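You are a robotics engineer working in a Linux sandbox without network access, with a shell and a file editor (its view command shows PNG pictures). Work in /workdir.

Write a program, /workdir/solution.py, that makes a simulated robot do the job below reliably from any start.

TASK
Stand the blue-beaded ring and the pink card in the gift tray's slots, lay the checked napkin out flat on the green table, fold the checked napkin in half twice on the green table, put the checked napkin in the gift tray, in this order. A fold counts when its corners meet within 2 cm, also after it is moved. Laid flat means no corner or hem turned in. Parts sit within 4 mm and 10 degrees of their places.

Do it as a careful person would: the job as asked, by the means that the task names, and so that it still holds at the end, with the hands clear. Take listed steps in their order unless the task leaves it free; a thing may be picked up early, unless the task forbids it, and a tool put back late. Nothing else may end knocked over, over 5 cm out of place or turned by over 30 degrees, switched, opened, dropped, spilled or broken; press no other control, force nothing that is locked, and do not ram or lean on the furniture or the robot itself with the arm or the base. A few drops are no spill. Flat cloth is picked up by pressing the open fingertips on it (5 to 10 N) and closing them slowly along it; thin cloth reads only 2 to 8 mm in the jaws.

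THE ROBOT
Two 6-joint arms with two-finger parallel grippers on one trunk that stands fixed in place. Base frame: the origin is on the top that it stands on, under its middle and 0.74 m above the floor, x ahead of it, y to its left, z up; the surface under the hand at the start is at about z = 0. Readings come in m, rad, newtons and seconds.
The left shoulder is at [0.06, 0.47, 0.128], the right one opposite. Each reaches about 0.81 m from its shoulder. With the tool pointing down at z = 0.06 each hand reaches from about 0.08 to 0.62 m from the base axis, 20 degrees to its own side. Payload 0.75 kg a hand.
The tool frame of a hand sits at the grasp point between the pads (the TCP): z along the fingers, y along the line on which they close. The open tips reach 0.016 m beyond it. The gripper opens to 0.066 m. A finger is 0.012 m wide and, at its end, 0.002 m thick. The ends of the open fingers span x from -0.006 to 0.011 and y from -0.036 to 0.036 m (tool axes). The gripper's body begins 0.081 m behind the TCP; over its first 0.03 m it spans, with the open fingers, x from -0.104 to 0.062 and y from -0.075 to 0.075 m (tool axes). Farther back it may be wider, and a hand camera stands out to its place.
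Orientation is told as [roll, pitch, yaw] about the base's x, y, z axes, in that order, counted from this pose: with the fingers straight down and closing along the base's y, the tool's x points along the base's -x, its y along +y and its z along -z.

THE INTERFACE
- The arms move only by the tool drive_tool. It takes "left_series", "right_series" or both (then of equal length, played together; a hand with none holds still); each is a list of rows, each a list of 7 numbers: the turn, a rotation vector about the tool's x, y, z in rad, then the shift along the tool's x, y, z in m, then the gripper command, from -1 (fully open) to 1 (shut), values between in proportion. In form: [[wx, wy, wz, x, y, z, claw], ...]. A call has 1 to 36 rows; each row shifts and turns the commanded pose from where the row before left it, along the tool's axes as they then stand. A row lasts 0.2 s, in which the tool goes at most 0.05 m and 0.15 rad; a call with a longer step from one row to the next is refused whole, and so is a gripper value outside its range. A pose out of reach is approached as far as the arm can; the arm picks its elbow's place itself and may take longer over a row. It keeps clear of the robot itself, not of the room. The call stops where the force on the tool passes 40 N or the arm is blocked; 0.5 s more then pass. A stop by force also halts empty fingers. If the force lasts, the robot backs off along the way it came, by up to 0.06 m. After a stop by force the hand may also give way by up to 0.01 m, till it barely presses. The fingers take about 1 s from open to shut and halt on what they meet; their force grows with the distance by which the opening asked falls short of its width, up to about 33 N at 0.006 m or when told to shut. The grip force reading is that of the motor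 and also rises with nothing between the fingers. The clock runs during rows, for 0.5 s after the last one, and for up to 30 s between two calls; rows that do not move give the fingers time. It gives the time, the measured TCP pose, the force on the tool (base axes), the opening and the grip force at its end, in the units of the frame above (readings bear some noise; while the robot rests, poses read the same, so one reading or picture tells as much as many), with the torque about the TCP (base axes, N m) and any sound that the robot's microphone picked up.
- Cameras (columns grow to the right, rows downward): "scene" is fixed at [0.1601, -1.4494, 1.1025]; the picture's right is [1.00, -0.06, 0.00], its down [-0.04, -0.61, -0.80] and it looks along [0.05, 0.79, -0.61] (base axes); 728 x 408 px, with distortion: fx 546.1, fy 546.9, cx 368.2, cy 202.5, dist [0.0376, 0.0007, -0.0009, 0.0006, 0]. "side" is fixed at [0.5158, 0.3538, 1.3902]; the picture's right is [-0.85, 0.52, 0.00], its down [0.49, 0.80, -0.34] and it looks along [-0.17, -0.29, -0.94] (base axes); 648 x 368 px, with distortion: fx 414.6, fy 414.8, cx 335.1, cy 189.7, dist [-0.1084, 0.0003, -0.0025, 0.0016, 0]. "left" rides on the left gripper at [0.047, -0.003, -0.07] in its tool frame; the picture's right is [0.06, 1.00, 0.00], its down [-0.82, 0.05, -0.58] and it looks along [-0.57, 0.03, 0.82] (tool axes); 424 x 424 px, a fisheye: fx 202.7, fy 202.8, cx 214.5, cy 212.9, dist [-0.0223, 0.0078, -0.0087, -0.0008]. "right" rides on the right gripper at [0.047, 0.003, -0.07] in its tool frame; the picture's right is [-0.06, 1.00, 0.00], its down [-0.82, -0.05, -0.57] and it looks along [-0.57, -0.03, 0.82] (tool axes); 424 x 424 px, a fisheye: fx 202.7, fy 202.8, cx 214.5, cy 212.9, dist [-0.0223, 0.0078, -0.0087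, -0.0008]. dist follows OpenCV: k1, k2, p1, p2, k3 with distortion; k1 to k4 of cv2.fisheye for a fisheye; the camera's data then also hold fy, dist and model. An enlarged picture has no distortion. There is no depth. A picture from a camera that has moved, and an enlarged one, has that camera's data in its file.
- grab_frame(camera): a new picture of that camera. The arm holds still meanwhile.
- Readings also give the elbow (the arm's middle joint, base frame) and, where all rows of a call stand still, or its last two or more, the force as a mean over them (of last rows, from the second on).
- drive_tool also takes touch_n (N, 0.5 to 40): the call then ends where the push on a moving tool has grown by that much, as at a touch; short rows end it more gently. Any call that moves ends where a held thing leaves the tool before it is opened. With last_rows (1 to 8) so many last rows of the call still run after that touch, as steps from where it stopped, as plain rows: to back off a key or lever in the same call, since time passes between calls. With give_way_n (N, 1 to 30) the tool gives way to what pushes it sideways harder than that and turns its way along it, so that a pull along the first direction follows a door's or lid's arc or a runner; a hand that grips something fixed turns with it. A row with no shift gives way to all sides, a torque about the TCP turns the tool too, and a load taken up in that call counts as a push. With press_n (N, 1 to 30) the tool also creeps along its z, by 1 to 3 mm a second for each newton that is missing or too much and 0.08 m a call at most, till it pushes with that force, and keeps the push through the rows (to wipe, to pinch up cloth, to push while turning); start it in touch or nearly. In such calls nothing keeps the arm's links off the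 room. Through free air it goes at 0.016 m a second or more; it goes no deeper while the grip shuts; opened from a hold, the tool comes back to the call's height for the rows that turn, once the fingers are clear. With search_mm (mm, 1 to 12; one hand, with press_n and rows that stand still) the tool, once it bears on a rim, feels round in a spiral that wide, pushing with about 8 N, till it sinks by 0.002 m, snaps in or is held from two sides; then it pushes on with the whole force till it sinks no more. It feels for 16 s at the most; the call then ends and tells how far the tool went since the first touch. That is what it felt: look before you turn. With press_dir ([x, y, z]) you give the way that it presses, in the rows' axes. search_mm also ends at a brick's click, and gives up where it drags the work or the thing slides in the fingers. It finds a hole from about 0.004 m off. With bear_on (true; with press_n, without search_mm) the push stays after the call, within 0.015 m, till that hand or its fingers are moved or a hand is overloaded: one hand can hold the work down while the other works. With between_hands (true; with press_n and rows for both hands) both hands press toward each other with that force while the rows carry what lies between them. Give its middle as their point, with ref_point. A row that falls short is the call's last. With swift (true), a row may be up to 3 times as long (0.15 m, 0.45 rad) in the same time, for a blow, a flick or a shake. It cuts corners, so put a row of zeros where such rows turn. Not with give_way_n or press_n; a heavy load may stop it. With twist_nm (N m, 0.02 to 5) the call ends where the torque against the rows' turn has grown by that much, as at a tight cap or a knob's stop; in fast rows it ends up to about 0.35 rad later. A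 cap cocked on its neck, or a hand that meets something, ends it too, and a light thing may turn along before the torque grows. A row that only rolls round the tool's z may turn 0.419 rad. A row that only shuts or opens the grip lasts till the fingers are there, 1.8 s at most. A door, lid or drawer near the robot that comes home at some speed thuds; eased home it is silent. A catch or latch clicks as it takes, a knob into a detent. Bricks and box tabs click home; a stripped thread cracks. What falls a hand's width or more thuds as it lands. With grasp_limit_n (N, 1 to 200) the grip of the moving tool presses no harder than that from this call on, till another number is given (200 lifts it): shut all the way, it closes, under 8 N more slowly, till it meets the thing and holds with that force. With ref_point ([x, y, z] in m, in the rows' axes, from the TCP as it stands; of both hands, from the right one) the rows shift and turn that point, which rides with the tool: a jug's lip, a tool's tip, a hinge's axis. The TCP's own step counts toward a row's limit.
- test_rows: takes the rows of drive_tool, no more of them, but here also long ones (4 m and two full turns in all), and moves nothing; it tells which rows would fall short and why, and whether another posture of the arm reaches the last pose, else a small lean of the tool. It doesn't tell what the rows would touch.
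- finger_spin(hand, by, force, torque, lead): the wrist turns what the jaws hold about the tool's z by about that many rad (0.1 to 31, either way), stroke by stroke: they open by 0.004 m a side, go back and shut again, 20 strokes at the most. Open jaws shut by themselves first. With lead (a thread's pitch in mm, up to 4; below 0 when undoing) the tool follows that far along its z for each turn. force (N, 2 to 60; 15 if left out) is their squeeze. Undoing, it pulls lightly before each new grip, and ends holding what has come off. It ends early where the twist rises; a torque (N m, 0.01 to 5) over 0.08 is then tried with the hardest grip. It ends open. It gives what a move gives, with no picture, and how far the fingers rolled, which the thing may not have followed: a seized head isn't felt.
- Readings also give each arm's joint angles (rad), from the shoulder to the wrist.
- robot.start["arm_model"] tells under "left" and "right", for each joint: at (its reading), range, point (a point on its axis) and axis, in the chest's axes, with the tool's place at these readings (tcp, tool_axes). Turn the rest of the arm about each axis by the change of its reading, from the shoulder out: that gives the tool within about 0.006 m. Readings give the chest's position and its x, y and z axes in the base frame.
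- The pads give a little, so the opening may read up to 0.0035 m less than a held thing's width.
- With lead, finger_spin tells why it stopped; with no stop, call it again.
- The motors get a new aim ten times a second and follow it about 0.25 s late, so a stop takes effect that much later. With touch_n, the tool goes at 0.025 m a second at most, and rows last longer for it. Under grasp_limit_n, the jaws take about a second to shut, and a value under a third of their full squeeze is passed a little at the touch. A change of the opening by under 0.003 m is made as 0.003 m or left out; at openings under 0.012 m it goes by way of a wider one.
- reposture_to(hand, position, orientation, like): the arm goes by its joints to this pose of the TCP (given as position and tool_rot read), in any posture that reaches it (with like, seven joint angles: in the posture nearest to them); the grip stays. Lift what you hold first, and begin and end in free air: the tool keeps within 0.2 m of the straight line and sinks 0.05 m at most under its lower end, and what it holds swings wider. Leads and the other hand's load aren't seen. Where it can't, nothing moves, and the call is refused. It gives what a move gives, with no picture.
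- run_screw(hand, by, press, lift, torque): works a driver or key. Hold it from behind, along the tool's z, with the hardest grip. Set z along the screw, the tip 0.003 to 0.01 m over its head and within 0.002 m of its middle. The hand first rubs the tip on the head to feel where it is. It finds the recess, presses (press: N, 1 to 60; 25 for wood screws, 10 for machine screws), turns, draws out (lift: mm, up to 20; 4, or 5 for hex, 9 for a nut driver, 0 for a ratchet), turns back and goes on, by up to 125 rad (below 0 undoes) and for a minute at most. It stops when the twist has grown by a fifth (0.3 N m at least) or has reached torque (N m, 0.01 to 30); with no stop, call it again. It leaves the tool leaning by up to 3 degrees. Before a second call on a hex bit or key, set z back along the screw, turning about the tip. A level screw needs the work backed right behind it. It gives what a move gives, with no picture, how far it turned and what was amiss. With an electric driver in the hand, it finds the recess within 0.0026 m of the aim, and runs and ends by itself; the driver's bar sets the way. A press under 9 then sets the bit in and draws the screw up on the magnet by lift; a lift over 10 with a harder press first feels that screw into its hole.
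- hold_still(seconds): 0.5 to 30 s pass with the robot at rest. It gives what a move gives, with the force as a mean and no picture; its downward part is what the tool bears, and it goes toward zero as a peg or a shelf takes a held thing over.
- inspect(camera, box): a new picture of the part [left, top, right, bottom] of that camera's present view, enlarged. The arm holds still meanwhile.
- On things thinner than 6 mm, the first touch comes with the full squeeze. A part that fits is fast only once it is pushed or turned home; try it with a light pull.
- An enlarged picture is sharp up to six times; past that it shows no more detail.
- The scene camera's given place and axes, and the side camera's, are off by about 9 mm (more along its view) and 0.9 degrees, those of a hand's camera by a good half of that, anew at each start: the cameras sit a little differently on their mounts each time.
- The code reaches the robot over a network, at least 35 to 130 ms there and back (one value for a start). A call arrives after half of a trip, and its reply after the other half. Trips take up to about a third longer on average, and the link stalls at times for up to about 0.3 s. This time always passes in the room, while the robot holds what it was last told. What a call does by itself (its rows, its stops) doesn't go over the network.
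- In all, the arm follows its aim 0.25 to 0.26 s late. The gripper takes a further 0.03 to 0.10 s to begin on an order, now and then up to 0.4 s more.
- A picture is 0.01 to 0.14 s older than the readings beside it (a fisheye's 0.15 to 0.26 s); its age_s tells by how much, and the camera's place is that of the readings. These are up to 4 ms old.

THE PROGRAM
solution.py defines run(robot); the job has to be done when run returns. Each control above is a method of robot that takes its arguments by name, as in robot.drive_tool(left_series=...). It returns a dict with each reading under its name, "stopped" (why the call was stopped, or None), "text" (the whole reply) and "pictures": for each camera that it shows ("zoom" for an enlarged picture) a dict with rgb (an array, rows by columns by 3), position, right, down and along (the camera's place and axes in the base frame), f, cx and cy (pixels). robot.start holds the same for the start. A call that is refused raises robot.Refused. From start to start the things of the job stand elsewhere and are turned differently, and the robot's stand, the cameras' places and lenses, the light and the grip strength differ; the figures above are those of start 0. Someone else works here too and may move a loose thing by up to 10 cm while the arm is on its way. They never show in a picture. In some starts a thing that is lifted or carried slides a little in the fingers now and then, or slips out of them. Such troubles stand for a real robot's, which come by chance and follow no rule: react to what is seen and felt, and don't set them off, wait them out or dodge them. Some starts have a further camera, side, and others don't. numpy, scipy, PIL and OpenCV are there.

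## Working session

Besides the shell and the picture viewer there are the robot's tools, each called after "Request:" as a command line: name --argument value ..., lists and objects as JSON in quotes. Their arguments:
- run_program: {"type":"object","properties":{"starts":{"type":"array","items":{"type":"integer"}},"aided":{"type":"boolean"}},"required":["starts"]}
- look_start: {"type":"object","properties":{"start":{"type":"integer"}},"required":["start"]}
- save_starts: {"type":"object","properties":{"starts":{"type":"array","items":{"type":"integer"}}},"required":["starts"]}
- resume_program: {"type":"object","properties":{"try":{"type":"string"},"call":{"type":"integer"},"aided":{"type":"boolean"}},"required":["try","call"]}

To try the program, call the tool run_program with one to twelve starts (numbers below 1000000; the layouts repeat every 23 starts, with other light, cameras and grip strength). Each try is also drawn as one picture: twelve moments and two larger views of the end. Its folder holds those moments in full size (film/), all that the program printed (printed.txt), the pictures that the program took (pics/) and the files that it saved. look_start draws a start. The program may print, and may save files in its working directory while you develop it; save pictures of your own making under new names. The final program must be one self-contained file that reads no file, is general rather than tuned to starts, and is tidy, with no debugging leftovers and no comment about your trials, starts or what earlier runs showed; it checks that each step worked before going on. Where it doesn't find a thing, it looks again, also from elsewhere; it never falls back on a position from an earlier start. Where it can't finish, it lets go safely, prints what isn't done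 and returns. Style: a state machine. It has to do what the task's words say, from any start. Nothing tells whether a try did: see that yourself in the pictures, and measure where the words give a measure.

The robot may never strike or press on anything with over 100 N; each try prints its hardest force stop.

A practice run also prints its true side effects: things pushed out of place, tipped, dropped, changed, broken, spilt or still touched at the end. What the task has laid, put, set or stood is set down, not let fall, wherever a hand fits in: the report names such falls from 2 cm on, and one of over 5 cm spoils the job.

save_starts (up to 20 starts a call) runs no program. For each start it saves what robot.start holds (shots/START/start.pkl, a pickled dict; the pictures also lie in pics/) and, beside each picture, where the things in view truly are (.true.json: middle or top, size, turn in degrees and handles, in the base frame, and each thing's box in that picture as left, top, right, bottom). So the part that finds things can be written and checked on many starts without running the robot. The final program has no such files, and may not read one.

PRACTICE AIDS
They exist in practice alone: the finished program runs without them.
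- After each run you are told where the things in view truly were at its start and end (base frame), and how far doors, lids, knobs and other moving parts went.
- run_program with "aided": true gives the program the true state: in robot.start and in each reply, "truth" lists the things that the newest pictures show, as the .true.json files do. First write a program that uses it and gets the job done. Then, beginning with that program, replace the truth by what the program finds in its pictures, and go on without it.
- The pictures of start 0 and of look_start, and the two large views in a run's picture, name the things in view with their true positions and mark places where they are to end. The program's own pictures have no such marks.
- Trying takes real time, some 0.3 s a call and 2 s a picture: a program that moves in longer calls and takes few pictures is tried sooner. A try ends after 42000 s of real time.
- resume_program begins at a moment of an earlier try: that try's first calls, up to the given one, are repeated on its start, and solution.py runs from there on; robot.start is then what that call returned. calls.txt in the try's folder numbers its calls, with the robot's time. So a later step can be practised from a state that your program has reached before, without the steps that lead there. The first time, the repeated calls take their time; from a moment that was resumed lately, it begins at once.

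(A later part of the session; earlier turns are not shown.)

```bash
cd /workdir; cat src/g_cloth.py
```

```text
from f_map import *

# ---------------------------------------------------------------------------- handling the napkin

HOVER = 0.08
TOUCH = 0.005               # height of fingertips that just touch the cloth
DEEP_BITE = 0.048           # the jaws' opening for a pinch through all layers
FOLD_BITE = 0.054           # and for one in which a finger pushes an edge up against the other one
BENCH = np.array([0.34, 0.0, 0.0])                      # where both hands work with ease
WORK = Box(np.array([0.38, 0.01, 0.0]), 0.0, (0.52, 0.42), 1.0)     # what the napkin sweeps over
SCOOP = 0.95                # lean of the fingers when one of them slips under an edge
# The arc of the second fold: how far the hand is short of the far hem, its height, and the share of its lean that is left.
PAGE_ARC = [(0.27, 0.07, 0.68), (0.228, 0.105, 0.42), (0.177, 0.122, 0.2), (0.1, 0.1, 0), (0.065, 0.058, 0), (0.05, 0.017, 0)]
V = {}  # dev

# The left hand's poses at its pinch and raised, the way out from the spine, the right hand's way in and its joint angles.
Clasp = namedtuple("Clasp", "pin raised outward entry q")

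# For the flat, the halved and the quartered napkin: the ranges of its long and its short sides, how far its outline
# may stray from them, and how far it may stay from their corners.
OUTLINES = [([(0.33, 0.36), (0.33, 0.36)], 0.007, 0.008),
            ([(0.33, 0.354), (0.16, 0.18)], 0.0055, 0.014),
            ([(0.16, 0.184), (0.155, 0.184)], 0.005, 0.015)]


def overview(body, centre):
    """Look at the table round a point, with each hand that gets near enough."""
    postures, lookers = {arm: arm.parked for arm in body.arms}, []
    for arm in body.arms:
        poses, costs = [], []
        for out, aside, z in itertools.product((0, 0.05, 0.1, 0.17, 0.25, 0.35), (0.14, 0.2), (0.3, 0.34)):
            near = at_height(centre, z) + arm.side * aside * Y
            tip = near + out * unit(at_height(arm.shoulder - near, 0))
            aim = at_height(centre, 0) + arm.side * 0.05 * Y - tip
            poses.append(Pose(tip, attitude(bearing(tip - arm.shoulder), np.arctan2(norm(aim[:2]), z), bearing(aim))))
            costs.append(2 * norm(aim[:2]))
        for choice in body.ranked(arm, poses, costs):
            if body.clearance({**postures, arm: choice.q}) > 0.02:
                postures[arm] = choice.q
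                lookers.append(arm)
                break
    body.travel(postures, widths=dict.fromkeys(body.arms, OPEN))
    return [body.look(arm) for arm in lookers]


def see_napkin(body, near):
    """The napkin from above. It is looked for round a point first, and then all over the table."""
    for place in (near, BENCH, BENCH + 0.33 * Y, BENCH - 0.33 * Y, BENCH - 0.25 * X):
        try:
            top = TopView(overview(body, place), body.room)
        except Unseen:
            continue
        if norm(top.middle - place) < 0.12 and top.hidden < 0.02:
            return top
        return TopView(overview(body, top.middle), body.room)
    raise Trouble("the napkin is nowhere to be seen")


def level_choices(body, arm, tip, yaws, costs):
    """Poses at a point that have both fingertips level, easiest first."""
    out = tip - arm.shoulder
    ways = [(Pose(tip, attitude(yaw, lean)), cost) for yaw, cost in zip(yaws, costs)
            for lean in np.arange(-0.75, 0.76, 0.15) if lean * np.cos(yaw - bearing(out)) > -0.2 or norm(out[:2]) < 0.45]
    return body.ranked(arm, *zip(*ways), skip=["bed"])


def pinch_choices(body, arm, grip, askew=(0, 0.25, -0.25)):
    turns = np.tile(askew, 2)
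    with arm.supposing(DEEP_BITE):
        return level_choices(body, arm, at_height(grip.p, TOUCH),
                             grip.across + np.repeat([0.5, -0.5], len(askew)) * np.pi + turns, 1.5 * np.abs(turns))


def compatible(body, choices):
    """A choice for each of one or two hands, such that the arms keep apart; with their cost, easiest first."""
    balls = {arm: [arm.balls(choice.q) for choice in choices[arm]] for arm in choices}
    sets = []
    for picks in itertools.product(*(zip(choices[arm], balls[arm]) for arm in choices)):
        chosen, hulls = zip(*picks)
        gap = gap_between(*hulls) - 0.012 if len(hulls) > 1 else 1.0
        if gap > 0:
            sets.append((sum(choice.cost for choice in chosen) + np.exp(-gap / 0.02), dict(zip(choices, chosen))))
    return sorted(sets, key=lambda option: option[0])


def hovering(arm, pose, height=HOVER):
    above = shifted(pose, height * Z)
    return above if arm.solve(above) is not None else arm.upright(above.p, yaw_of(pose.R))


def holds_cloth(arm):
    return arm.cargo is None and arm.width < 0.001 and arm.gap > 0.0007


def approach(body, poses, bite):
    """Take the hands to above these poses, any other hand out of the way."""
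    postures = {arm: arm.solve(hovering(arm, poses[arm])) if arm in poses else arm.parked for arm in body.arms}
    body.travel(postures, widths=dict.fromkeys(poses, bite))


def press(body, poses, force):
    """Lower the open fingertips onto the cloth at these poses."""
    body.move({arm: shifted(pose, 0.01 * Z) for arm, pose in poses.items()}, step=0.025, rest=1, skip=["bed"])
    body.move(poses, step=0.008, rest=1, free=False, skip=["bed"])
    body.bear_down(list(poses), force)
    LOG('press', poses)


def lift(body, arms, by=0.018):
    """Raise the shut jaws a little, and make sure that they hold the cloth."""
    for arm in arms:
        arm.push = np.zeros(3)
    body.move({arm: hovering(arm, arm.aim, by) for arm in arms}, step=0.004, free=False, skip=["bed", "arms"])
    LOG('lifted', arms)
    if not all(map(holds_cloth, arms)):
        raise Trouble("a pinch came up empty")


def nip(body, poses, bite, ways=None):
    """Pinch the cloth at these poses; with ways, only the finger that lies toward its hand's way moves."""
    starts = {arm: shifted(pose, bite / 2 * ways[arm]) for arm, pose in poses.items()} if ways else poses
    approach(body, starts, bite)
    press(body, starts, 4)
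    if ways:
        work_jaws(body, ways, 0.0)
    else:
        body.grip(dict.fromkeys(poses, 0.0), pace=0.006)
    LOG('shut', poses)


def pinch(body, poses, bite=BITE, ways=None):
    nip(body, poses, bite, ways)
    lift(body, list(poses))


def work_jaws(body, ways, width):
    """Open or shut the jaws, slowly; of each hand only the finger that lies toward its way moves."""
    count = max(1, int(max(abs(width - arm.width) for arm in ways) / 0.007))
    widths = {arm: np.linspace(arm.width, width, count + 1)[1:] for arm in ways}
    paths = {arm: [shifted(arm.aim, way * (w - arm.width) / 2) for w in widths[arm]] for arm, way in ways.items()}
    plans = body.plan(paths, {arm: arm.goal for arm in ways}, skip=["bed"])
    body.play({arm: list(zip(plans[arm], widths[arm])) for arm in ways}, free=False)


def withdraw(body, arms, width=None):
    """Raise the hands off the cloth: straight up, or else back along their fingers or toward their shoulders."""
    for arm in arms:
        arm.push = np.zeros(3)
    for clear in (hovering, lambda arm, pose: backed(pose, HOVER),
                  lambda arm, pose: shifted(pose, HOVER * Z + 0.04 * unit(arm.shoulder - pose.p)),
                  lambda arm, pose: arm.upright(pose.p + HOVER * Z, yaw_of(pose.R), 0.4)):
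        try:
            return body.follow({arm: [shifted(arm.aim, 0.015 * Z), clear(arm, shifted(arm.aim, 0.005 * Z))] for arm in arms},
                               step=0.025, skip=["bed"], widths=width and dict.fromkeys(arms, width))
        except NoWay:
            continue
    raise NoWay("the hands can't be raised")


def release(body, arms):
    body.grip(dict.fromkeys(arms, DEEP_BITE), pace=0.008)
    withdraw(body, arms)


def lean_of(pose):
    """The lean that attitude() takes to give a pose with level fingertips."""
    return np.arctan2(pose.R[:, 2] @ heading(yaw_of(pose.R)), -pose.R[2, 2])


def slide(body, grips, goal, turn, height=TOUCH, widen=0.0):
    """Press the open fingertips on the cloth, and slide it along the table till their middle is at a goal.

    On the way the hands turn round their middle, and move apart by a share of their distance."""
    middle = np.mean([grip.p for grip in grips.values()], axis=0)

    def tip(arm, t):
        return at_height(middle + t * (goal - middle) + (1 + t * widen) * rot(t * turn * Z) @ (grips[arm].p - middle), height)

    for _, firsts in compatible(body, {arm: pinch_choices(body, arm, grip)[:12] for arm, grip in grips.items()})[:16]:
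        yaws = {arm: yaw_of(first.pose.R) for arm, first in firsts.items()}
        for _, lasts in compatible(body, {arm: level_choices(body, arm, tip(arm, 1), [yaws[arm] + turn], [0.0]) for arm in grips})[:2]:
            paths = {arm: [Pose(tip(arm, t), attitude(yaws[arm] + t * turn, (1 - t) * lean_of(firsts[arm].pose) + t * lean_of(last.pose)))
                           for t in np.linspace(0, 1, 7)] for arm, last in lasts.items()}
            try:
                body.plan(paths, {arm: first.q for arm, first in firsts.items()}, skip=["arms"] * (len(grips) == 1))
            except NoWay:
                continue
            starts = {arm: path[0] for arm, path in paths.items()}
            approach(body, starts, DEEP_BITE if len(grips) > 1 else OPEN)
            press(body, starts, 4)
            body.follow({arm: [shifted(pose, (arm.aim.p[2] - height) * Z) for pose in path[1:]] for arm, path in paths.items()},
                        step=0.012, free=False)
            LOG('slid')
            return withdraw(body, list(grips))
    raise NoWay("the hands can't slide the napkin there")


def lower_cloth(body, arms):
    """Bring hands that hold the cloth down to the table: straight down, or else toward the bench."""
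    for other in set(body.arms) - set(arms):
        body.travel({other: other.parked})
    offset = at_height(BENCH - np.mean([arm.pose.p for arm in arms], axis=0), 0)
    for share in (0.0, 0.5, 1.0):
        try:
            return body.move({arm: arm.upright(at_height(arm.pose.p + share * offset, 0.015), yaw_of(arm.pose.R), 0.3)
                              for arm in arms}, step=0.025, free=False, skip=["bed"])
        except NoWay:
            continue


def carried(ways, least=0.0, spacing=0.08):
    """Upright poses along equally long lists of points and yaws, one list for each arm."""
    paths = {arm: [] for arm in ways}
    for k in range(len(next(iter(ways.values()))) - 1):
        count = int(max(norm(way[k + 1][0] - way[k][0]) for way in ways.values()) / spacing) + 1
        for arm, way in ways.items():
            (a, u), (b, v) = way[k:k + 2]
            paths[arm] += [arm.upright(a + (b - a) * t, u + (v - u) * t, least) for t in np.arange(1, count + 1) / count]
    return paths


def staleness(point, used):
    """How near a point is to places where pinches led nowhere."""
    return sum(np.exp(-(norm((point - other)[:2]) / 0.035) ** 2) for other in used)


def trail_lines(body, arm):
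    """Where the far corner of a trailed napkin may come to lie, and the way it is trailed; best first."""
    x, y, angle = np.array(list(itertools.product(np.arange(0.2, 0.56, 0.03), np.arange(-0.12, 0.13, 0.03),
                                                  np.arange(0, 2 * np.pi, 0.15)))).T
    tails, alongs = np.c_[x, y, 0 * x], np.c_[np.cos(angle), np.sin(angle), 0 * x]
    covered = (tails[:, None] + np.array([0, 0.13, 0.13, 0.28, 0.28, 0.45])[:, None] * alongs[:, None]
               + np.array([0, 0.11, -0.11, 0.07, -0.07, 0])[:, None] * np.cross(Z, alongs)[:, None])
    cost = (20 * np.maximum(0.035 - body.room.distance(covered).min(1), 0)
            + 8 * np.maximum(norm((covered[:, -1] - arm.shoulder)[:, :2]) - 0.58, 0)
            + 8 * np.maximum(norm((tails - arm.shoulder)[:, :2]) - 0.55, 0)
            + 8 * np.maximum(0.15 - covered[..., 0].min(1), 0) + 4 * norm(tails + 0.08 * alongs - [0.31, 0, 0]))
    return [(tails[i], alongs[i]) for i in np.argsort(cost)[:3]]


def plan_trail(body, top, used):
    """A pinch, and a path that lifts the napkin by it and trails it out across the table."""
    lines = {arm: trail_lines(body, arm) for arm in body.arms}
    for corner in sorted(top.corners(), key=lambda corner: 0.15 * staleness(corner.p - 0.04 * corner.outward, used)
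                         - norm(corner.p - top.middle) - 0.1 * corner.true):
        grips = (Grip(corner.p - bite * corner.outward, bearing(corner.outward) + turn)
                 for bite in np.arange(0.03, 0.09, 0.004) for turn in (np.pi / 2, 0))
        grip = next(filter(top.has_room, grips), None)
        for arm in sorted(body.arms, key=lambda arm: norm(corner.p - arm.shoulder) - 0.2 * arm.side) if grip else ():
            for choice, (tail, along) in itertools.product(pinch_choices(body, arm, grip)[:6], lines[arm]):
                yaw = yaw_of(choice.pose.R)
                last = yaw + wrap(bearing(along) - bearing(corner.outward))
                over = at_height((grip.p + top.middle) / 2, 0.2)
                way = [(at_height(grip.p, 0.03), yaw), (over, yaw), (at_height(top.middle, 0.47), (3 * yaw + last) / 4),
                       (at_height(tail - 0.03 * along, 0.49), last), (at_height(tail + 0.03 * along, 0.4), last),
                       (at_height(tail + 0.4 * along, 0.03), last), (at_height(tail + 0.43 * along, TOUCH + 0.003), last)]
                path = carried({arm: way})
                try:
                    body.plan(path, {arm: choice.q}, 0.08, skip=["arms", "bed"])
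                    return {arm: choice.pose}, path
                except NoWay:
                    continue
    raise Trouble("no corner of the napkin is within reach")


class Lay:
    """Lifts the napkin by two points and lays it down behind the hands, which come down by a run toward the point edge.

    So much cloth as hang is below them, and is dragged from its first touch on. In a neat lay they end with
    their fingertips level."""

    def __init__(self, body, choices, middle, turn, edge, hang, run, neat=True):
        self.body, self.edge, self.ahead, self.neat = body, edge, unit(run), neat
        self.poses = {arm: choice.pose for arm, choice in choices.items()}
        left, right = (self.poses[arm].p for arm in body.arms)
        self.span, angle, start = norm(left - right), bearing(left - right), (left + right) / 2
        self.yaws = {arm: yaw_of(pose.R) - angle for arm, pose in self.poses.items()}
        self.square, high = angle + turn, 1.25 * hang + 0.025
        aloft = at_height(edge - 0.5 * run, high)
        self.up = [(start + 0.02 * Z, angle), (at_height((start + middle) / 2, 0.5 * hang), angle),
                   (at_height((middle + aloft) / 2, high - 0.05), angle + turn / 2), (aloft, self.square)]
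        self.down = self.up[-1:] + [(at_height(edge - share * run, z), self.square) for share, z in (
            (0.88, high), (0.96, high - 0.01), (0.99, high - 0.025), (1.0, hang + 0.035), (0.985, hang + 0.029),
            (0.95, hang + 0.023), (0.89, hang + 0.013), (0.65, 0.9 * hang), (0.42, 0.68 * hang), (0.2, 0.025 + 0.27 * hang))]
< truncated lines 285-286 >
... {arm: plan[-1] for arm, plan in plans.items()})

    def abreast(self, stops, span):
        """Paths of both hands, a span apart, through a list of their middle and the bearing from right to left."""
        return carried({arm: [(middle + arm.side * span / 2 * heading(angle), self.yaws[arm] + angle)
                              for middle, angle in stops] for arm in self.body.arms}, np.interp(span, (0.16, 0.28), (0.55, 0.0)))

    def descent(self, span, starts):
        """Joint angles that lay the cloth down, and leave room for a stroke ahead."""
        body = self.body
        if not self.neat:
            return body.plan(self.abreast(self.down + [(self.edge + 0.018 * Z, self.square)], span), starts, 0.028)
        ends = {arm: level_choices(body, arm, self.edge + (TOUCH + 0.001) * Z + arm.side * span / 2 * heading(self.square),
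                                   [self.yaws[arm] + self.square], [0.0]) for arm in body.arms}
        for _, choices in compatible(body, ends)[:4]:
            paths = self.abreast(self.down, span)
            for arm, choice in choices.items():
                paths[arm] += [shifted(choice.pose, z * Z + by * self.ahead) for by, z in ((-0.015, 0.022), (0.004, 0.01), (0, 0))]
            try:
                plans = body.plan(paths, starts, 0.028)
                body.plan({arm: [shifted(path[-1], 0.04 * self.ahead)] for arm, path in paths.items()},
                          {arm: plan[-1] for arm, plan in plans.items()})
                return plans
            except NoWay:
                continue
        raise NoWay("the hands can't lay the napkin down there")

    def apart(self):
        return norm(self.body.left.pose.p - self.body.right.pose.p)

    def draw_taut(self, slack):
        """Part the hands by so much, or till the cloth holds them back; returns the span to keep."""
        for span in np.arange(self.span + 0.014, self.span + slack, 0.014):
            self.body.follow(self.abreast(self.up[-1:] * 2, span), step=0.004, free=False)
            if span - self.apart() > 0.008:
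                return self.apart()
        return self.span + slack

    def run(self, slack=0.002):
        body = self.body
        body.follow(self.abreast(self.up, self.span), step=0.033, rest=1)
        taut = self.draw_taut(slack)
        LOG('taut', self.span, taut, self)
        for span in (taut, (taut + self.span) / 2, self.span):
            try:
                body.run(self.descent(span, {arm: arm.goal for arm in body.arms}), rest=1, free=False)
                LOG('laid')
                return
            except NoWay:
                continue
        raise NoWay("the hands can't lay the napkin down there")


def first_lay(options):
    """The cheapest of several lays, given by cost and arguments, that the arms can carry out; or None."""
    for _, arguments in sorted(options, key=lambda option: option[0])[:14]:
        try:
            return Lay(*arguments)
        except NoWay:
            continue
    return None


def plan_spread(body, hem, middle, flip):
    """A lay by a hem, with either hand at either of its ends; or None. With flip, the napkin's other face comes up."""
    options, neat = [], hem.lengthwise and norm(hem.grips[0].p - hem.grips[1].p) > 0.24 and not flip
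    grips = [grip._replace(p=grip.p + hem.lengthwise * BITE / 2 * heading(grip.across)) for grip in hem.grips]
    for ends in (grips, grips[::-1]):
        turn = wrap(np.pi / 2 - bearing(ends[0].p - ends[1].p))
        ahead = (1 if flip else -1) * np.sign(X @ rot(turn * Z) @ hem.inward) * X
        if abs(turn) < 2.1:
            pairs = compatible(body, {arm: pinch_choices(body, arm, grip, [0] if neat else (0, 0.25, -0.25))[:14]
                                      for arm, grip in zip(body.arms, ends)})
            way = (0.35 * X + 0.145 * ahead, 0.28 + 0.02 * ahead[0], 0.41 * ahead, neat)
            options += [(cost + 0.3 * abs(turn) - ahead[0], (body, choices, middle, turn, *way)) for cost, choices in pairs[:7]]
    return first_lay(options)


def outward(poses):
    """For each of two hands, the way along its jaws that leads from the other one."""
    middle = np.mean([pose.p for pose in poses.values()], axis=0)
    return {arm: pose.R[:, 1] * np.sign(pose.R[:, 1] @ (pose.p - middle)) for arm, pose in poses.items()}


def spread(body, lay, hem):
    """Lift the napkin by a hem, draw it taut and lay it out.

    After a neat lay, the outer fingers smooth the pinched corners out as the jaws open."""
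    pinch(body, lay.poses, BITE, hem.lengthwise and outward(lay.poses))
    lay.run(max(SIDE + 0.008 - hem.length, 0.004) if hem.lengthwise and lay.span > 0.24 else 1.1 * SIDE - lay.span)
    if not lay.neat:
        return release(body, body.arms)
    body.bear_down(body.arms, 4)
    work_jaws(body, outward({arm: arm.aim for arm in body.arms}), BITE)
    LOG('cloth', 'opened')
    body.move({arm: shifted(arm.aim, 0.02 * lay.ahead) for arm in body.arms}, step=0.008, free=False)
    withdraw(body, body.arms)


def fold_grips(corners, along, inset):
    """Grips at the middles of those two sides of the napkin that run about along a direction."""
    k = np.argmax(np.abs(unit(np.roll(corners, -1, 0) - corners)[:2] @ along))
    a, b, c, d = np.roll(corners, -k, 0)
    first, second = (a + b) / 2, (c + d) / 2
    inward = unit(second - first)
    return [Grip(first + inset * inward, bearing(b - a)), Grip(second - inset * inward, bearing(c - d))]


def lay_fold(body, lay, stroke):
    """Lift the pinched napkin so that it hangs in halves, and lay it down so.

    The rear fingers stay put as the jaws open, and then stroke the fold over."""
    lay.run()
    body.settle({arm: shifted(arm.aim, 0.003 * Z) for arm in body.arms}, 0.0015, 1)
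    work_jaws(body, dict.fromkeys(body.arms, -X), 0.03)
    LOG('cloth', 'opened')
    body.move({arm: shifted(arm.aim, -stroke * X) for arm in body.arms}, step=0.008, free=False)
    LOG('stroked')
    withdraw(body, body.arms)


def fold_first(body, corners):
    """Fold the flat napkin by the middles of two sides; its open edge comes to face away from the robot."""
    options, grips = [], fold_grips(corners + 0.002 * X, X, 0.013)
    for ends in (grips, grips[::-1]):
        turn = wrap(np.pi / 2 - bearing(ends[0].p - ends[1].p), np.pi)
        pairs = compatible(body, {arm: pinch_choices(body, arm, grip, [0])[:14] for arm, grip in zip(body.arms, ends)})
        options += [(cost + 5 * x, (body, choices, corners.mean(0), turn, x * X, 0.146, -0.27 * X))
                    for cost, choices in pairs[:3] for x in (0.24, 0.27)]
    lay = first_lay(options)
    if lay is None:
        raise NoWay("the napkin can't be folded where it lies")
    pinch(body, lay.poses, DEEP_BITE)
    lay_fold(body, lay, 0.03)


def rolled(way, roll, skew, sense):
    """Tool axes whose jaws close in the upright plane of a way; the fingers lean along it by roll, to its left by skew."""
    return rot(-roll * np.cross(Z, way)) @ rot(skew * way) @ attitude(bearing(way) + sense * np.pi / 2)


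def edge_of(corners, facing):
    """The ends of the napkin's side that about faces a way, the left one first as seen from outside."""
    return [corners[np.argmax(corners @ (facing + side * np.cross(facing, Z)))] for side in (1, -1)]


def clasps(body, corners, way, skews, layers):
    """Ways to clasp the folded napkin by the middle of the edge where a way enters it, easiest first.

    The spine lies to the left of the way."""
    (left, right), (spine, loose) = body.arms, edge_of(corners, -way)
    across = unit(loose - spine)
    way = np.cross(Z, across)

    def point(along, inset, z):
        return at_height(spine + along * way + inset * across, z)

    def scooping(R, along, z):
        """The right hand's pose that has its lower fingertip at a place."""
        return Pose(point(along, V.get('inset', 0.1), z) + OPEN / 2 * R[:, 1] * np.sign(R[2, 1]), R)

    turns = [rot(-V.get('tilt', 0.035) * layers * way) @ attitude(bearing(way) + turn, lean, bearing(way))
             for turn in (0, np.pi) for lean in (0, 0.2, -0.2, -0.4)]
    pins = body.ranked(left, [Pose(point(V.get('pin', 0.025), V.get('pinset', 0.035), TOUCH + 0.0005 * layers), R) for R in turns])
    for _, pin, q in pins[:2]:
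        raised = [Pose(at_height(pin.p + V.get('fw', 0.02) * way + V.get('inw', 0.02) * across, V.get('up', 0.05)), rot(-skew * way) @ pin.R) for skew in (0.15, 0.3, 0.5)]
        ways = list(itertools.product(skews, (1, -1)))
        entries = [scooping(rolled(way, SCOOP, *lean), V.get('deep', 0.02), 0.007) for lean in ways]
        with left.supposing(0.0), right.supposing(OPEN):
            pairs = compatible(body, {left: body.ranked(left, raised), right: body.ranked(right, entries)})
        for _, choices in pairs[:12]:
            R = choices[right].pose.R
            entry = [scooping(R, -0.012, 0.047), scooping(R, -0.012, 0.007), choices[right].pose]
            try:
                body.plan({left: [shifted(pin, -FOLD_BITE / 2 * across), pin, choices[left].pose]}, {left: q}, skip=["arms"])
                body.plan({right: entry}, {right: choices[right].q}, skip=["arms"])
                yield Clasp(pin, choices[left].pose, -across, entry, choices[right].q)
            except NoWay:
                continue


def clasp(body, plan):
    """Take an edge with all its layers as they lie: the left hand raises it, and the right one gets a finger under it."""
    left, right = body.arms
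    LOG('page', [np.round(p.R[:, 2], 1).tolist() + [round(float(p.R[0, 0]), 1)] for p in [plan.pin, plan.raised, plan.entry[2]]])
    nip(body, {left: plan.pin}, FOLD_BITE, {left: plan.outward})
    LOG('cloth', 'nipped')
    left.push = np.zeros(3)
    body.move({left: plan.raised}, step=0.008, free=False)
    LOG('lifted', [left])
    LOG('cloth', 'pinched')
    if not holds_cloth(left):
        raise Trouble("a pinch came up empty")
    body.travel({right: right.solve(plan.entry[0], plan.q)}, widths={right: OPEN})
    body.move({right: plan.entry[1]}, step=0.015, rest=1)
    body.move({right: plan.entry[2]}, step=0.008, rest=1, free=False)
    body.grip({right: 0.0}, pace=0.009)
    LOG('cloth', 'clasped')
    body.grip({left: 0.03}, pace=0.01)
    body.move({left: backed(left.aim, 0.06)}, step=0.02, skip=["arms"])
    body.travel({left: left.parked})
    LOG('cloth', 'alone')
    if not holds_cloth(right):
        raise Trouble("the clasp missed the edge")


def jaw_toward(arm, way):
    """The way along a hand's jaws that is nearer to this one."""
    return arm.aim.R[:, 1] * np.sign(arm.aim.R[:, 1] @ way)


def plan_turn(body, corners, way):
    """A clasp of the halved napkin's near hem, and the arc on which the right hand lays that hem on the far one."""
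    right, (spine, loose), options = body.right, edge_of(corners, way)[::-1], []
    end = spine + V.get('land', 0.092) * unit(loose - spine) + V.get('more', 0) * way
    for plan in itertools.islice(clasps(body, corners, way, (0.2, 0.3, 0.4, 0.5), 2), 12):
        upright = rot(SCOOP * np.cross(Z, way)) @ plan.entry[-1].R
        ends = [(3 * roll + 2 * twist, roll, twist) for roll in (-0.2, 0.0, 0.1, 0.2, 0.3) for twist in (0, 0.1, 0.2, 0.3)]
        for cost, roll, twist in sorted(ends):
            arc = [Pose(at_height(end - short * way, z + V.get('more', 0) * (z > 0.08)),
                        rot(-(roll + rest * (SCOOP - roll)) * np.cross(Z, way)) @ rot((1 - rest) * twist * way) @ upright)
                   for short, z, rest in PAGE_ARC]
            beyond = shifted(arc[-1], 0.035 * way)
            if right.solve(beyond) is not None:
                try:
                    body.plan({right: arc + [beyond]}, {right: plan.q}, 0.015, ["arms"])
                    options.append((cost + 0.02 * len(options), plan, arc))
                except NoWay:
                    pass
                break
    if not options:
        raise NoWay("the napkin can't be folded where it lies")
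    return min(options, key=lambda option: option[0])[1:]


def fold_second(body, corners, facing):
    """Turn one end of the halved napkin, whose open edge faces a way, over onto the other one.

    The rear finger stays put as the jaws open, and then strokes the hem over."""
    right, way = body.right, np.cross(Z, facing)
    plan, arc = plan_turn(body, corners, way)
    clasp(body, plan)
    body.follow({right: arc}, step=0.015, rest=1, free=False)
    LOG('cloth', 'turned')
    work_jaws(body, {right: jaw_toward(right, way)}, 0.03)
    body.move({right: shifted(right.aim, 0.015 * way)}, step=0.008, free=False)
    LOG('cloth', 'stroked')
    withdraw(body, [right])


def folds_of(quad):
    """How often the napkin is folded in half, to judge by its outline; None if that fits no neat fold."""
    pairs = sorted((quad.sides[::2], quad.sides[1::2]), key=lambda pair: -pair.sum())
    for folds, (ranges, strays, cuts) in enumerate(OUTLINES):
        if quad.strays < strays and quad.cuts.max() < cuts and all(
                low < pair.min() and pair.max() < high for pair, (low, high) in zip(pairs, ranges)):
            return folds
    return None


def has_ear(quad):
    """Whether the napkin lies open but for a tucked corner."""
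    return folds_of(quad._replace(cuts=quad.cuts / 5)) == 0 and folds_of(quad) is None


def lies_in(top, bed):
    """Whether the folded napkin lies within the tray's bed, no larger than it was."""
    size = cv2.minAreaRect(top.outline[:, :2].astype(np.float32))[1]
    return box_distance(bed._replace(top=1.0), top.outline).max() < -0.002 and 0.11 < min(size) and max(size) < 0.19


def stow(body, corners, facing, bed):
    """Clasp the folded napkin by its last fold, which faces the tray, and draw it over the rim onto the bed."""
    right, forward = body.right, heading(bed.yaw - np.pi / 2)
    turn = rot(wrap(bearing(forward) - bearing(facing)) * Z)
    for plan in clasps(body, corners, -facing, (0.0, -0.15, -0.3, 0.15), 4):
        start = plan.entry[-1]
        aside = (start.p - corners.mean(0)) @ np.cross(Z, facing) * np.cross(Z, forward)
        path = [shifted(start, 0.02 * facing + 0.02 * Z)] + [
            Pose(at_height(bed.centre + aside + along * forward, z), rot(raised * np.cross(Z, -forward)) @ turn @ start.R)
            for along, z, raised in ((-0.12, 0.06, 0.1), (-0.03, 0.055, 0.3), (0.05, 0.035, 0.45), (0.062, 0.026, 0.45))]
        try:
            body.plan({right: path}, {right: plan.q}, skip=["arms", "bed"])
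        except NoWay:
            continue
        clasp(body, plan)
        body.follow({right: path}, step=0.02, rest=1, free=False, skip=["bed"])
        LOG('cloth', 'drawn')
        work_jaws(body, {right: jaw_toward(right, forward)}, 0.02)
        LOG('cloth', 'opened')
        body.move({right: backed(right.aim, 0.07)}, step=0.012, skip=["bed"])
        return
    raise NoWay("the folded napkin can't be brought to the tray from there")
```

```bash
cd /workdir; cat src/i_job.py; sed -n 283,288p src/g_cloth.py
```

```text
from h_parts import *

# ---------------------------------------------------------------------------- the job

BENCH_SIDE = np.array([0.19, 0.26, 0.0])        # round here the things are looked for first

# A state may be entered so often, a search in vain counting thrice. After a trouble in it, the job goes on in
# its fallback state.
State = namedtuple("State", "visits fallback")
STATES = {"survey": State(3, "survey"),
          "ring": State(14, "ring"),
          "card": State(10, "card"),
          "check_card": State(5, "check_card"),
          "stand_back": State(5, "stand_back"),
          "clear_table": State(4, "clear_table"),
          "inspect_napkin": State(70, "inspect_napkin"),
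          "flatten": State(45, "inspect_napkin"),
          "first_fold": State(10, "inspect_napkin"),
          "place_napkin": State(30, "inspect_napkin"),
          "second_fold": State(8, "inspect_napkin"),
          "stow_napkin": State(6, "inspect_napkin"),
          "block_back": State(5, "block_back")}
STEPS = ["stand the ring in its slot", "stand the card in its slot", "lay the napkin out flat",
         "fold the napkin twice", "put the napkin in the tray"]


class Job:
    """The job as a state machine. Each state is a method that does a step and returns the next state."""

    def __init__(self, robot):
        self.body = Body(robot)
        self.room, self.left, self.right = self.body.room, self.body.left, self.body.right
        self.visits = Counter()
        self.done = 0               # of the STEPS
        self.unsure = set()         # things to look for anew before they are handled
        self.tray = None            # its x, y and yaw
        self.napkin = BENCH         # where it was last seen or laid
        self.top = None             # its last view
        self.folds = 0              # begun since it last lay flat
        self.facing = X             # the way that its open edge faces, or else its last fold
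        self.used = []              # places of the last pinches
        self.ears = 0               # lays with this face up that left a corner tucked in

    def run(self, state="survey"):
        while state and self.visits[state] < STATES[state].visits:
            self.visits[state] += 1
            LOG('state', state)
            try:
                state = getattr(self, state)()
            except (Trouble, self.body.robot.Refused) as trouble:
                print(f"{state}: {trouble}")
                LOG('trouble', trouble)
                self.visits[state] += 2 * isinstance(trouble, Unseen)
                self.recover(trouble)
                state = STATES[state].fallback
        self.finish()

    # ------------------------------------------------------------------------ states

    def survey(self):
        """Calibrate the arms and their cameras on the table and the tray, and find the things."""
        body, room = self.body, self.room
        for arm in body.arms:
            body.synchronise(arm)
        pictures = survey(body, 0.02 * (self.visits["survey"] - 1))
        tray = guess_tray(pictures)
        if tray is None:
            raise Trouble("the tray is not in view")
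        table, tray, miss = calibrate(body.arms, pictures, tray)
        LOG('calibrated', table, tray, miss)
        if miss > 0.6:
            raise Trouble("the pictures don't agree")
        room.table = table
        self.note_tray(tray)
        body.greens = {arm: np.median([p.green for p in pictures if p.arm is arm], axis=0) for arm in body.arms}
        pictures = [picture for picture in pictures if picture.arm is self.left]
        for name in ("ring", "full stand", "block"):
            frame = spot(room, name, pictures, BENCH_SIDE, 0.5)
            if frame is None:
                find(body, name, BENCH_SIDE)
            else:
                note_place(room, name, frame)
        room.boxes.pop("napkin", None)
        heap = TopView(pictures, room, 0.02)
        centre, size, degrees = cv2.minAreaRect(heap.outline[:, :2].astype(np.float32))
        self.napkin = heap.middle
        room.boxes["napkin"] = Box(at_height(centre, 0), np.radians(degrees), size, 0.08)
        return "ring"

    def ring(self):
        """One move of the ring: onto its foot, to the right hand, or into its slot."""
        body, slot = self.body, self.slot("ring")
        frame, places = self.locate("ring"), hand_over_places(self.room, "ring")
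        if has_fallen(frame):
            arms = sorted(body.arms, key=lambda arm: norm(frame.p - arm.shoulder))
            if not any(bring(body, arm, "fallen ring", places) for arm in arms):
                raise Trouble("the fallen ring is out of reach")
            return "ring"
        slot = None if self.is_far(frame) else slot_in(body, self.right, "ring", slot)
        if slot is None:
            if not any(bring(body, self.left, name, places) for name in ("ring", "cornered ring")):
                raise Trouble("the ring is out of reach")
            return "ring"
        seen = measure(body, self.right, "ring", shifted(slot, SLOT_FLOOR * Z), LOOSE)
        if seen is None:
            raise Trouble("the ring is not in its slot")
        note_place(self.room, "ring", seen)
        if not is_seated(seen, slot):
            return "ring"
        self.done = 1
        return "card"

    def card(self):
        """One move of the card: in its stand to the right hand, or from there into its slot."""
        body, slot = self.body, self.slot("card")
        far = self.right.cargo is None and self.is_far(self.locate("card"))
        if not far and slot_in(body, self.right, "card", slot):
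            return "check_card"
        if not bring(body, self.left, "full stand", hand_over_places(self.room, "stand")):
            nudge_stand(body, self.left)
        return "card"

    def check_card(self):
        slot = self.slot("card")
        seen = card_in_slot(self.body, self.right, slot)
        if seen is None:
            raise Unseen("the card is not in its slot")
        if not is_seated(seen, slot):
            retake_card(self.body, self.right, seen)
            return "card"
        self.done = 2
        return "stand_back"

    def stand_back(self):
        return "clear_table" if self.put_back("stand") else "stand_back"

    def clear_table(self):
        """Move the ring's block aside if the napkin would sweep over it."""
        self.unsure.add("block")
        frame = self.locate("block")
        if box_distance(WORK, rectangle(frame.p, bearing(frame.R[:, 0]), BLOCK.size, 0.0)).min() < 0.005:
            if not any(bring(self.body, arm, "block", places_aside(self.room, frame)) for arm in self.body.arms):
                raise Trouble("the block is out of reach")
            return "clear_table"
        del self.room.boxes["napkin"]
        return "inspect_napkin"

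    def inspect_napkin(self):
        """See how the napkin lies, and go on from there."""
        top = self.top = see_napkin(self.body, self.napkin)
        self.napkin, quad = top.middle, top.quad()
        folds = folds_of(quad)
        LOG('napkin', top, folds)
        if self.folds == 2 and lies_in(top, self.room.boxes["bed"]):
            self.done = 5
            return "block_back"
        if folds is None or folds > self.folds or box_distance(WORK, top.outline).max() > 0.1:
            self.done = 2
            return "flatten"
        self.done = 3 + folds // 2
        if folds == 0:
            return "first_fold"
        near, far = top.across(self.facing)
        self.facing, (centre, facing) = unit(near - far), self.station()
        if norm((near + far)[:2] / 2 - centre[:2]) > 0.022 * folds or norm(self.facing - facing) > 0.125 * folds:
            return "place_napkin"
        return "second_fold" if folds == 1 else "stow_napkin"

    def flatten(self):
        """Spread the napkin by the likeliest hem; if it lies in a heap or shows none, trail it out by a corner.

        A corner that curls under tucks itself in at every lay, so then the napkin is turned over."""
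        body, top, used = self.body, self.top, self.used
        self.folds, self.ears = 0, self.ears + has_ear(top.quad())
        flip = self.ears > 1
        hems = [hem._replace(merit=hem.merit - 0.3 * sum(staleness(grip.p, used) for grip in hem.grips))
                for hem in (top.hems() if self.visits["flatten"] > 1 else [])]
        for hem in sorted(hems, key=lambda hem: -hem.merit)[:10]:
            lay = hem.merit > 0.45 and plan_spread(body, hem, top.middle, flip)
            if lay:
                LOG('hem', hem)
                LOG('flip', flip)
                self.used = used[-4:] + [grip.p for grip in hem.grips]
                spread(body, lay, hem)
                self.used, self.napkin = [arm.pose.p for arm in body.arms], BENCH
                self.ears *= not flip
                return "inspect_napkin"
        poses, path = plan_trail(body, top, used)
        LOG('trail', poses)
        self.used = used[-4:] + [pose.p for pose in poses.values()]
        pinch(body, poses)
        self.napkin = BENCH
        body.follow(path, step=0.033, free=False, skip=["bed"])
        release(body, list(poses))
        self.used, self.ears = [], 0
        return "inspect_napkin"

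    def first_fold(self):
        self.folds = 0
        fold_first(self.body, self.top.quad().corners)
        self.folds, self.facing, self.napkin = 1, X, BENCH
        return "inspect_napkin"

    def place_napkin(self):
        """Slide the folded napkin round to where it is handy for its next step."""
        middle, (centre, facing) = np.mean(self.top.across(self.facing), axis=0), self.station()
        turn, along = wrap(bearing(facing) - bearing(self.facing)), np.cross(Z, self.facing)
        turn /= np.ceil(abs(turn) / 1.65)
        if self.folds == 1:
            along *= np.sign(along @ (Y + X))
            grips = {arm: Grip(middle + 0.11 * arm.side * along, bearing(along)) for arm in self.body.arms}
        else:
            grips = {self.right: Grip(middle, bearing(along))}
        slide(self.body, grips, centre, turn, TOUCH + 0.003 * self.folds)
        self.facing, self.napkin = rot(0.8 * turn * Z) @ self.facing, centre
        return "inspect_napkin"

    def second_fold(self):
        fold_second(self.body, self.top.quad().corners, self.facing)
        self.folds, self.facing = 2, np.cross(self.facing, Z)
        self.napkin = self.napkin - 0.085 * self.facing
        return "inspect_napkin"

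    def stow_napkin(self):
        self.note_tray(find_tray(self.body, self.tray))
        bed = self.room.boxes["bed"]
        stow(self.body, self.top.quad().corners, self.facing, bed)
        self.napkin = bed.centre
        return "inspect_napkin"

    def block_back(self):
        return None if self.put_back("block") else "block_back"

    # ------------------------------------------------------------------------ helpers of the states

    def note_tray(self, tray):
        self.tray = tray
        self.room.boxes.update({name: in_tray(tray, box) for name, box in TRAY_PARTS.items()})

    def slot(self, name):
        if "tray" in self.unsure:
            self.note_tray(find_tray(self.body, self.tray))
            self.unsure.remove("tray")
        return frame_of(in_tray(self.tray, SLOTTED[name]))

    def locate(self, name):
        """A thing's frame; after a trouble it is looked for anew."""
        place = ITEMS[name].place
        if place in self.unsure:
            find(self.body, name, self.room.frames[place].p)
            self.unsure.remove(place)
        return self.room.frames[place]

    def is_far(self, frame):
        """Whether a thing is better brought nearer than taken by the right hand where it stands."""
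        return norm((frame.p - self.right.shoulder)[:2]) > 0.6

    def is_home(self, name):
        home = self.room.homes.get(name)
        off = home and compose(inverse(home), self.room.frames[name])
        return home is None or (norm(off.p) < 0.043 and off.R[0, 0] > 0.94)

    def put_back(self, name):
        """Stand a block where it was first grasped, or as near as a hand gets; tells whether it is seen there."""
        if not self.is_home(name):
            self.locate(name)
            goals = places_near(self.room.homes[name])
            arm = next((arm for arm in self.body.arms if bring(self.body, arm, name, goals)), None)
            seen = arm and measure(self.body, arm, name, self.room.frames[name])
            if not seen:
                raise Trouble(f"the {name} is not back in its place")
            note_place(self.room, name, seen)
        return self.is_home(name)

    def station(self):
        """Where the folded napkin is to lie for its next step, and the way that it is to face."""
        bed = self.room.boxes["bed"]
        toward = heading(bed.yaw - np.pi / 2)
        return (BENCH + [0.037, -0.055, 0], heading(-1.48)) if self.folds == 1 else (bed.centre - V.get('off', 0.36) * toward, toward)

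    def attempt(self, action, *arguments):
        """Do something that may fail without further harm; tells whether it worked."""
        try:
            action(*arguments)
            return True
        except (Trouble, self.body.robot.Refused) as trouble:
            LOG('trouble', trouble)
            print(f"while letting go: {trouble}")
            return False

    def recover(self, trouble, keep_card=True):
        """Set down what the hands hold, and raise them. A card is kept, as it can't be picked off the table."""
        body = self.body
        self.unsure |= {"ring", "stand", "block"} | ({"tray"} if "slot" in str(trouble) else set())
        for arm in body.arms:
            if not isinstance(trouble, (Stopped, NoWay)):
                arm.push = np.zeros(3)
            if arm.cargo and (isinstance(trouble, Lost) or arm.gap < arm.cargo.grasp.width - 0.006):
                name, arm.cargo, frame = arm.cargo.name, None, compose(arm.pose, arm.cargo.held)
                if name != "card":
                    note_place(self.room, name, level(frame, 0.0))
            if arm.cargo and not (keep_card and arm.cargo.name == "card"):
                self.attempt(carry, body, arm, hand_over_places(self.room, arm.cargo.name))
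                self.attempt(put_down, body, arm)
        holders = [arm for arm in body.arms if holds_cloth(arm)]
        for arm in body.arms:
            if arm.cargo is None and arm not in holders and arm.pose.p[2] < 0.1:
                self.attempt(body.grip, {arm: max(arm.width, DEEP_BITE)})
                self.attempt(withdraw, body, [arm])
        if holders:
            self.napkin = at_height(holders[0].pose.p, 0)
            self.attempt(lower_cloth, body, holders)
            self.attempt(release, body, holders)

    def finish(self):
        """Let go, put back what was moved aside, clear the hands and tell what is not done."""
        if self.done < len(STEPS):
            self.recover(Trouble("giving up"), keep_card=False)
            for name in ("stand", "block") if self.done > 1 else ():
                self.attempt(self.put_back, name)
        self.attempt(self.body.travel, {arm: arm.parked for arm in self.body.arms})
        left = STEPS[self.done:] + [f"put the {name} back" for name in ("stand", "block") if not self.is_home(name)]
        print("Not done: " + "; ".join(left) + "." if left else "All done.")


def run(robot):
    Job(robot).run()
            (0.88, high), (0.96, high - 0.01), (0.99, high - 0.025), (1.0, hang + 0.035), (0.985, hang + 0.029),
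            (0.95, hang + 0.023), (0.89, hang + 0.013), (0.65, 0.9 * hang), (0.42, 0.68 * hang), (0.2, 0.025 + 0.27 * hang))]
        plans = body.plan(self.abreast(self.up, self.span), {arm: choice.q for arm, choice in choices.items()}, 0.033)
        self.descent(self.span, {arm: plan[-1] for arm, plan in plans.items()})

    def abreast(self, stops, span):
```

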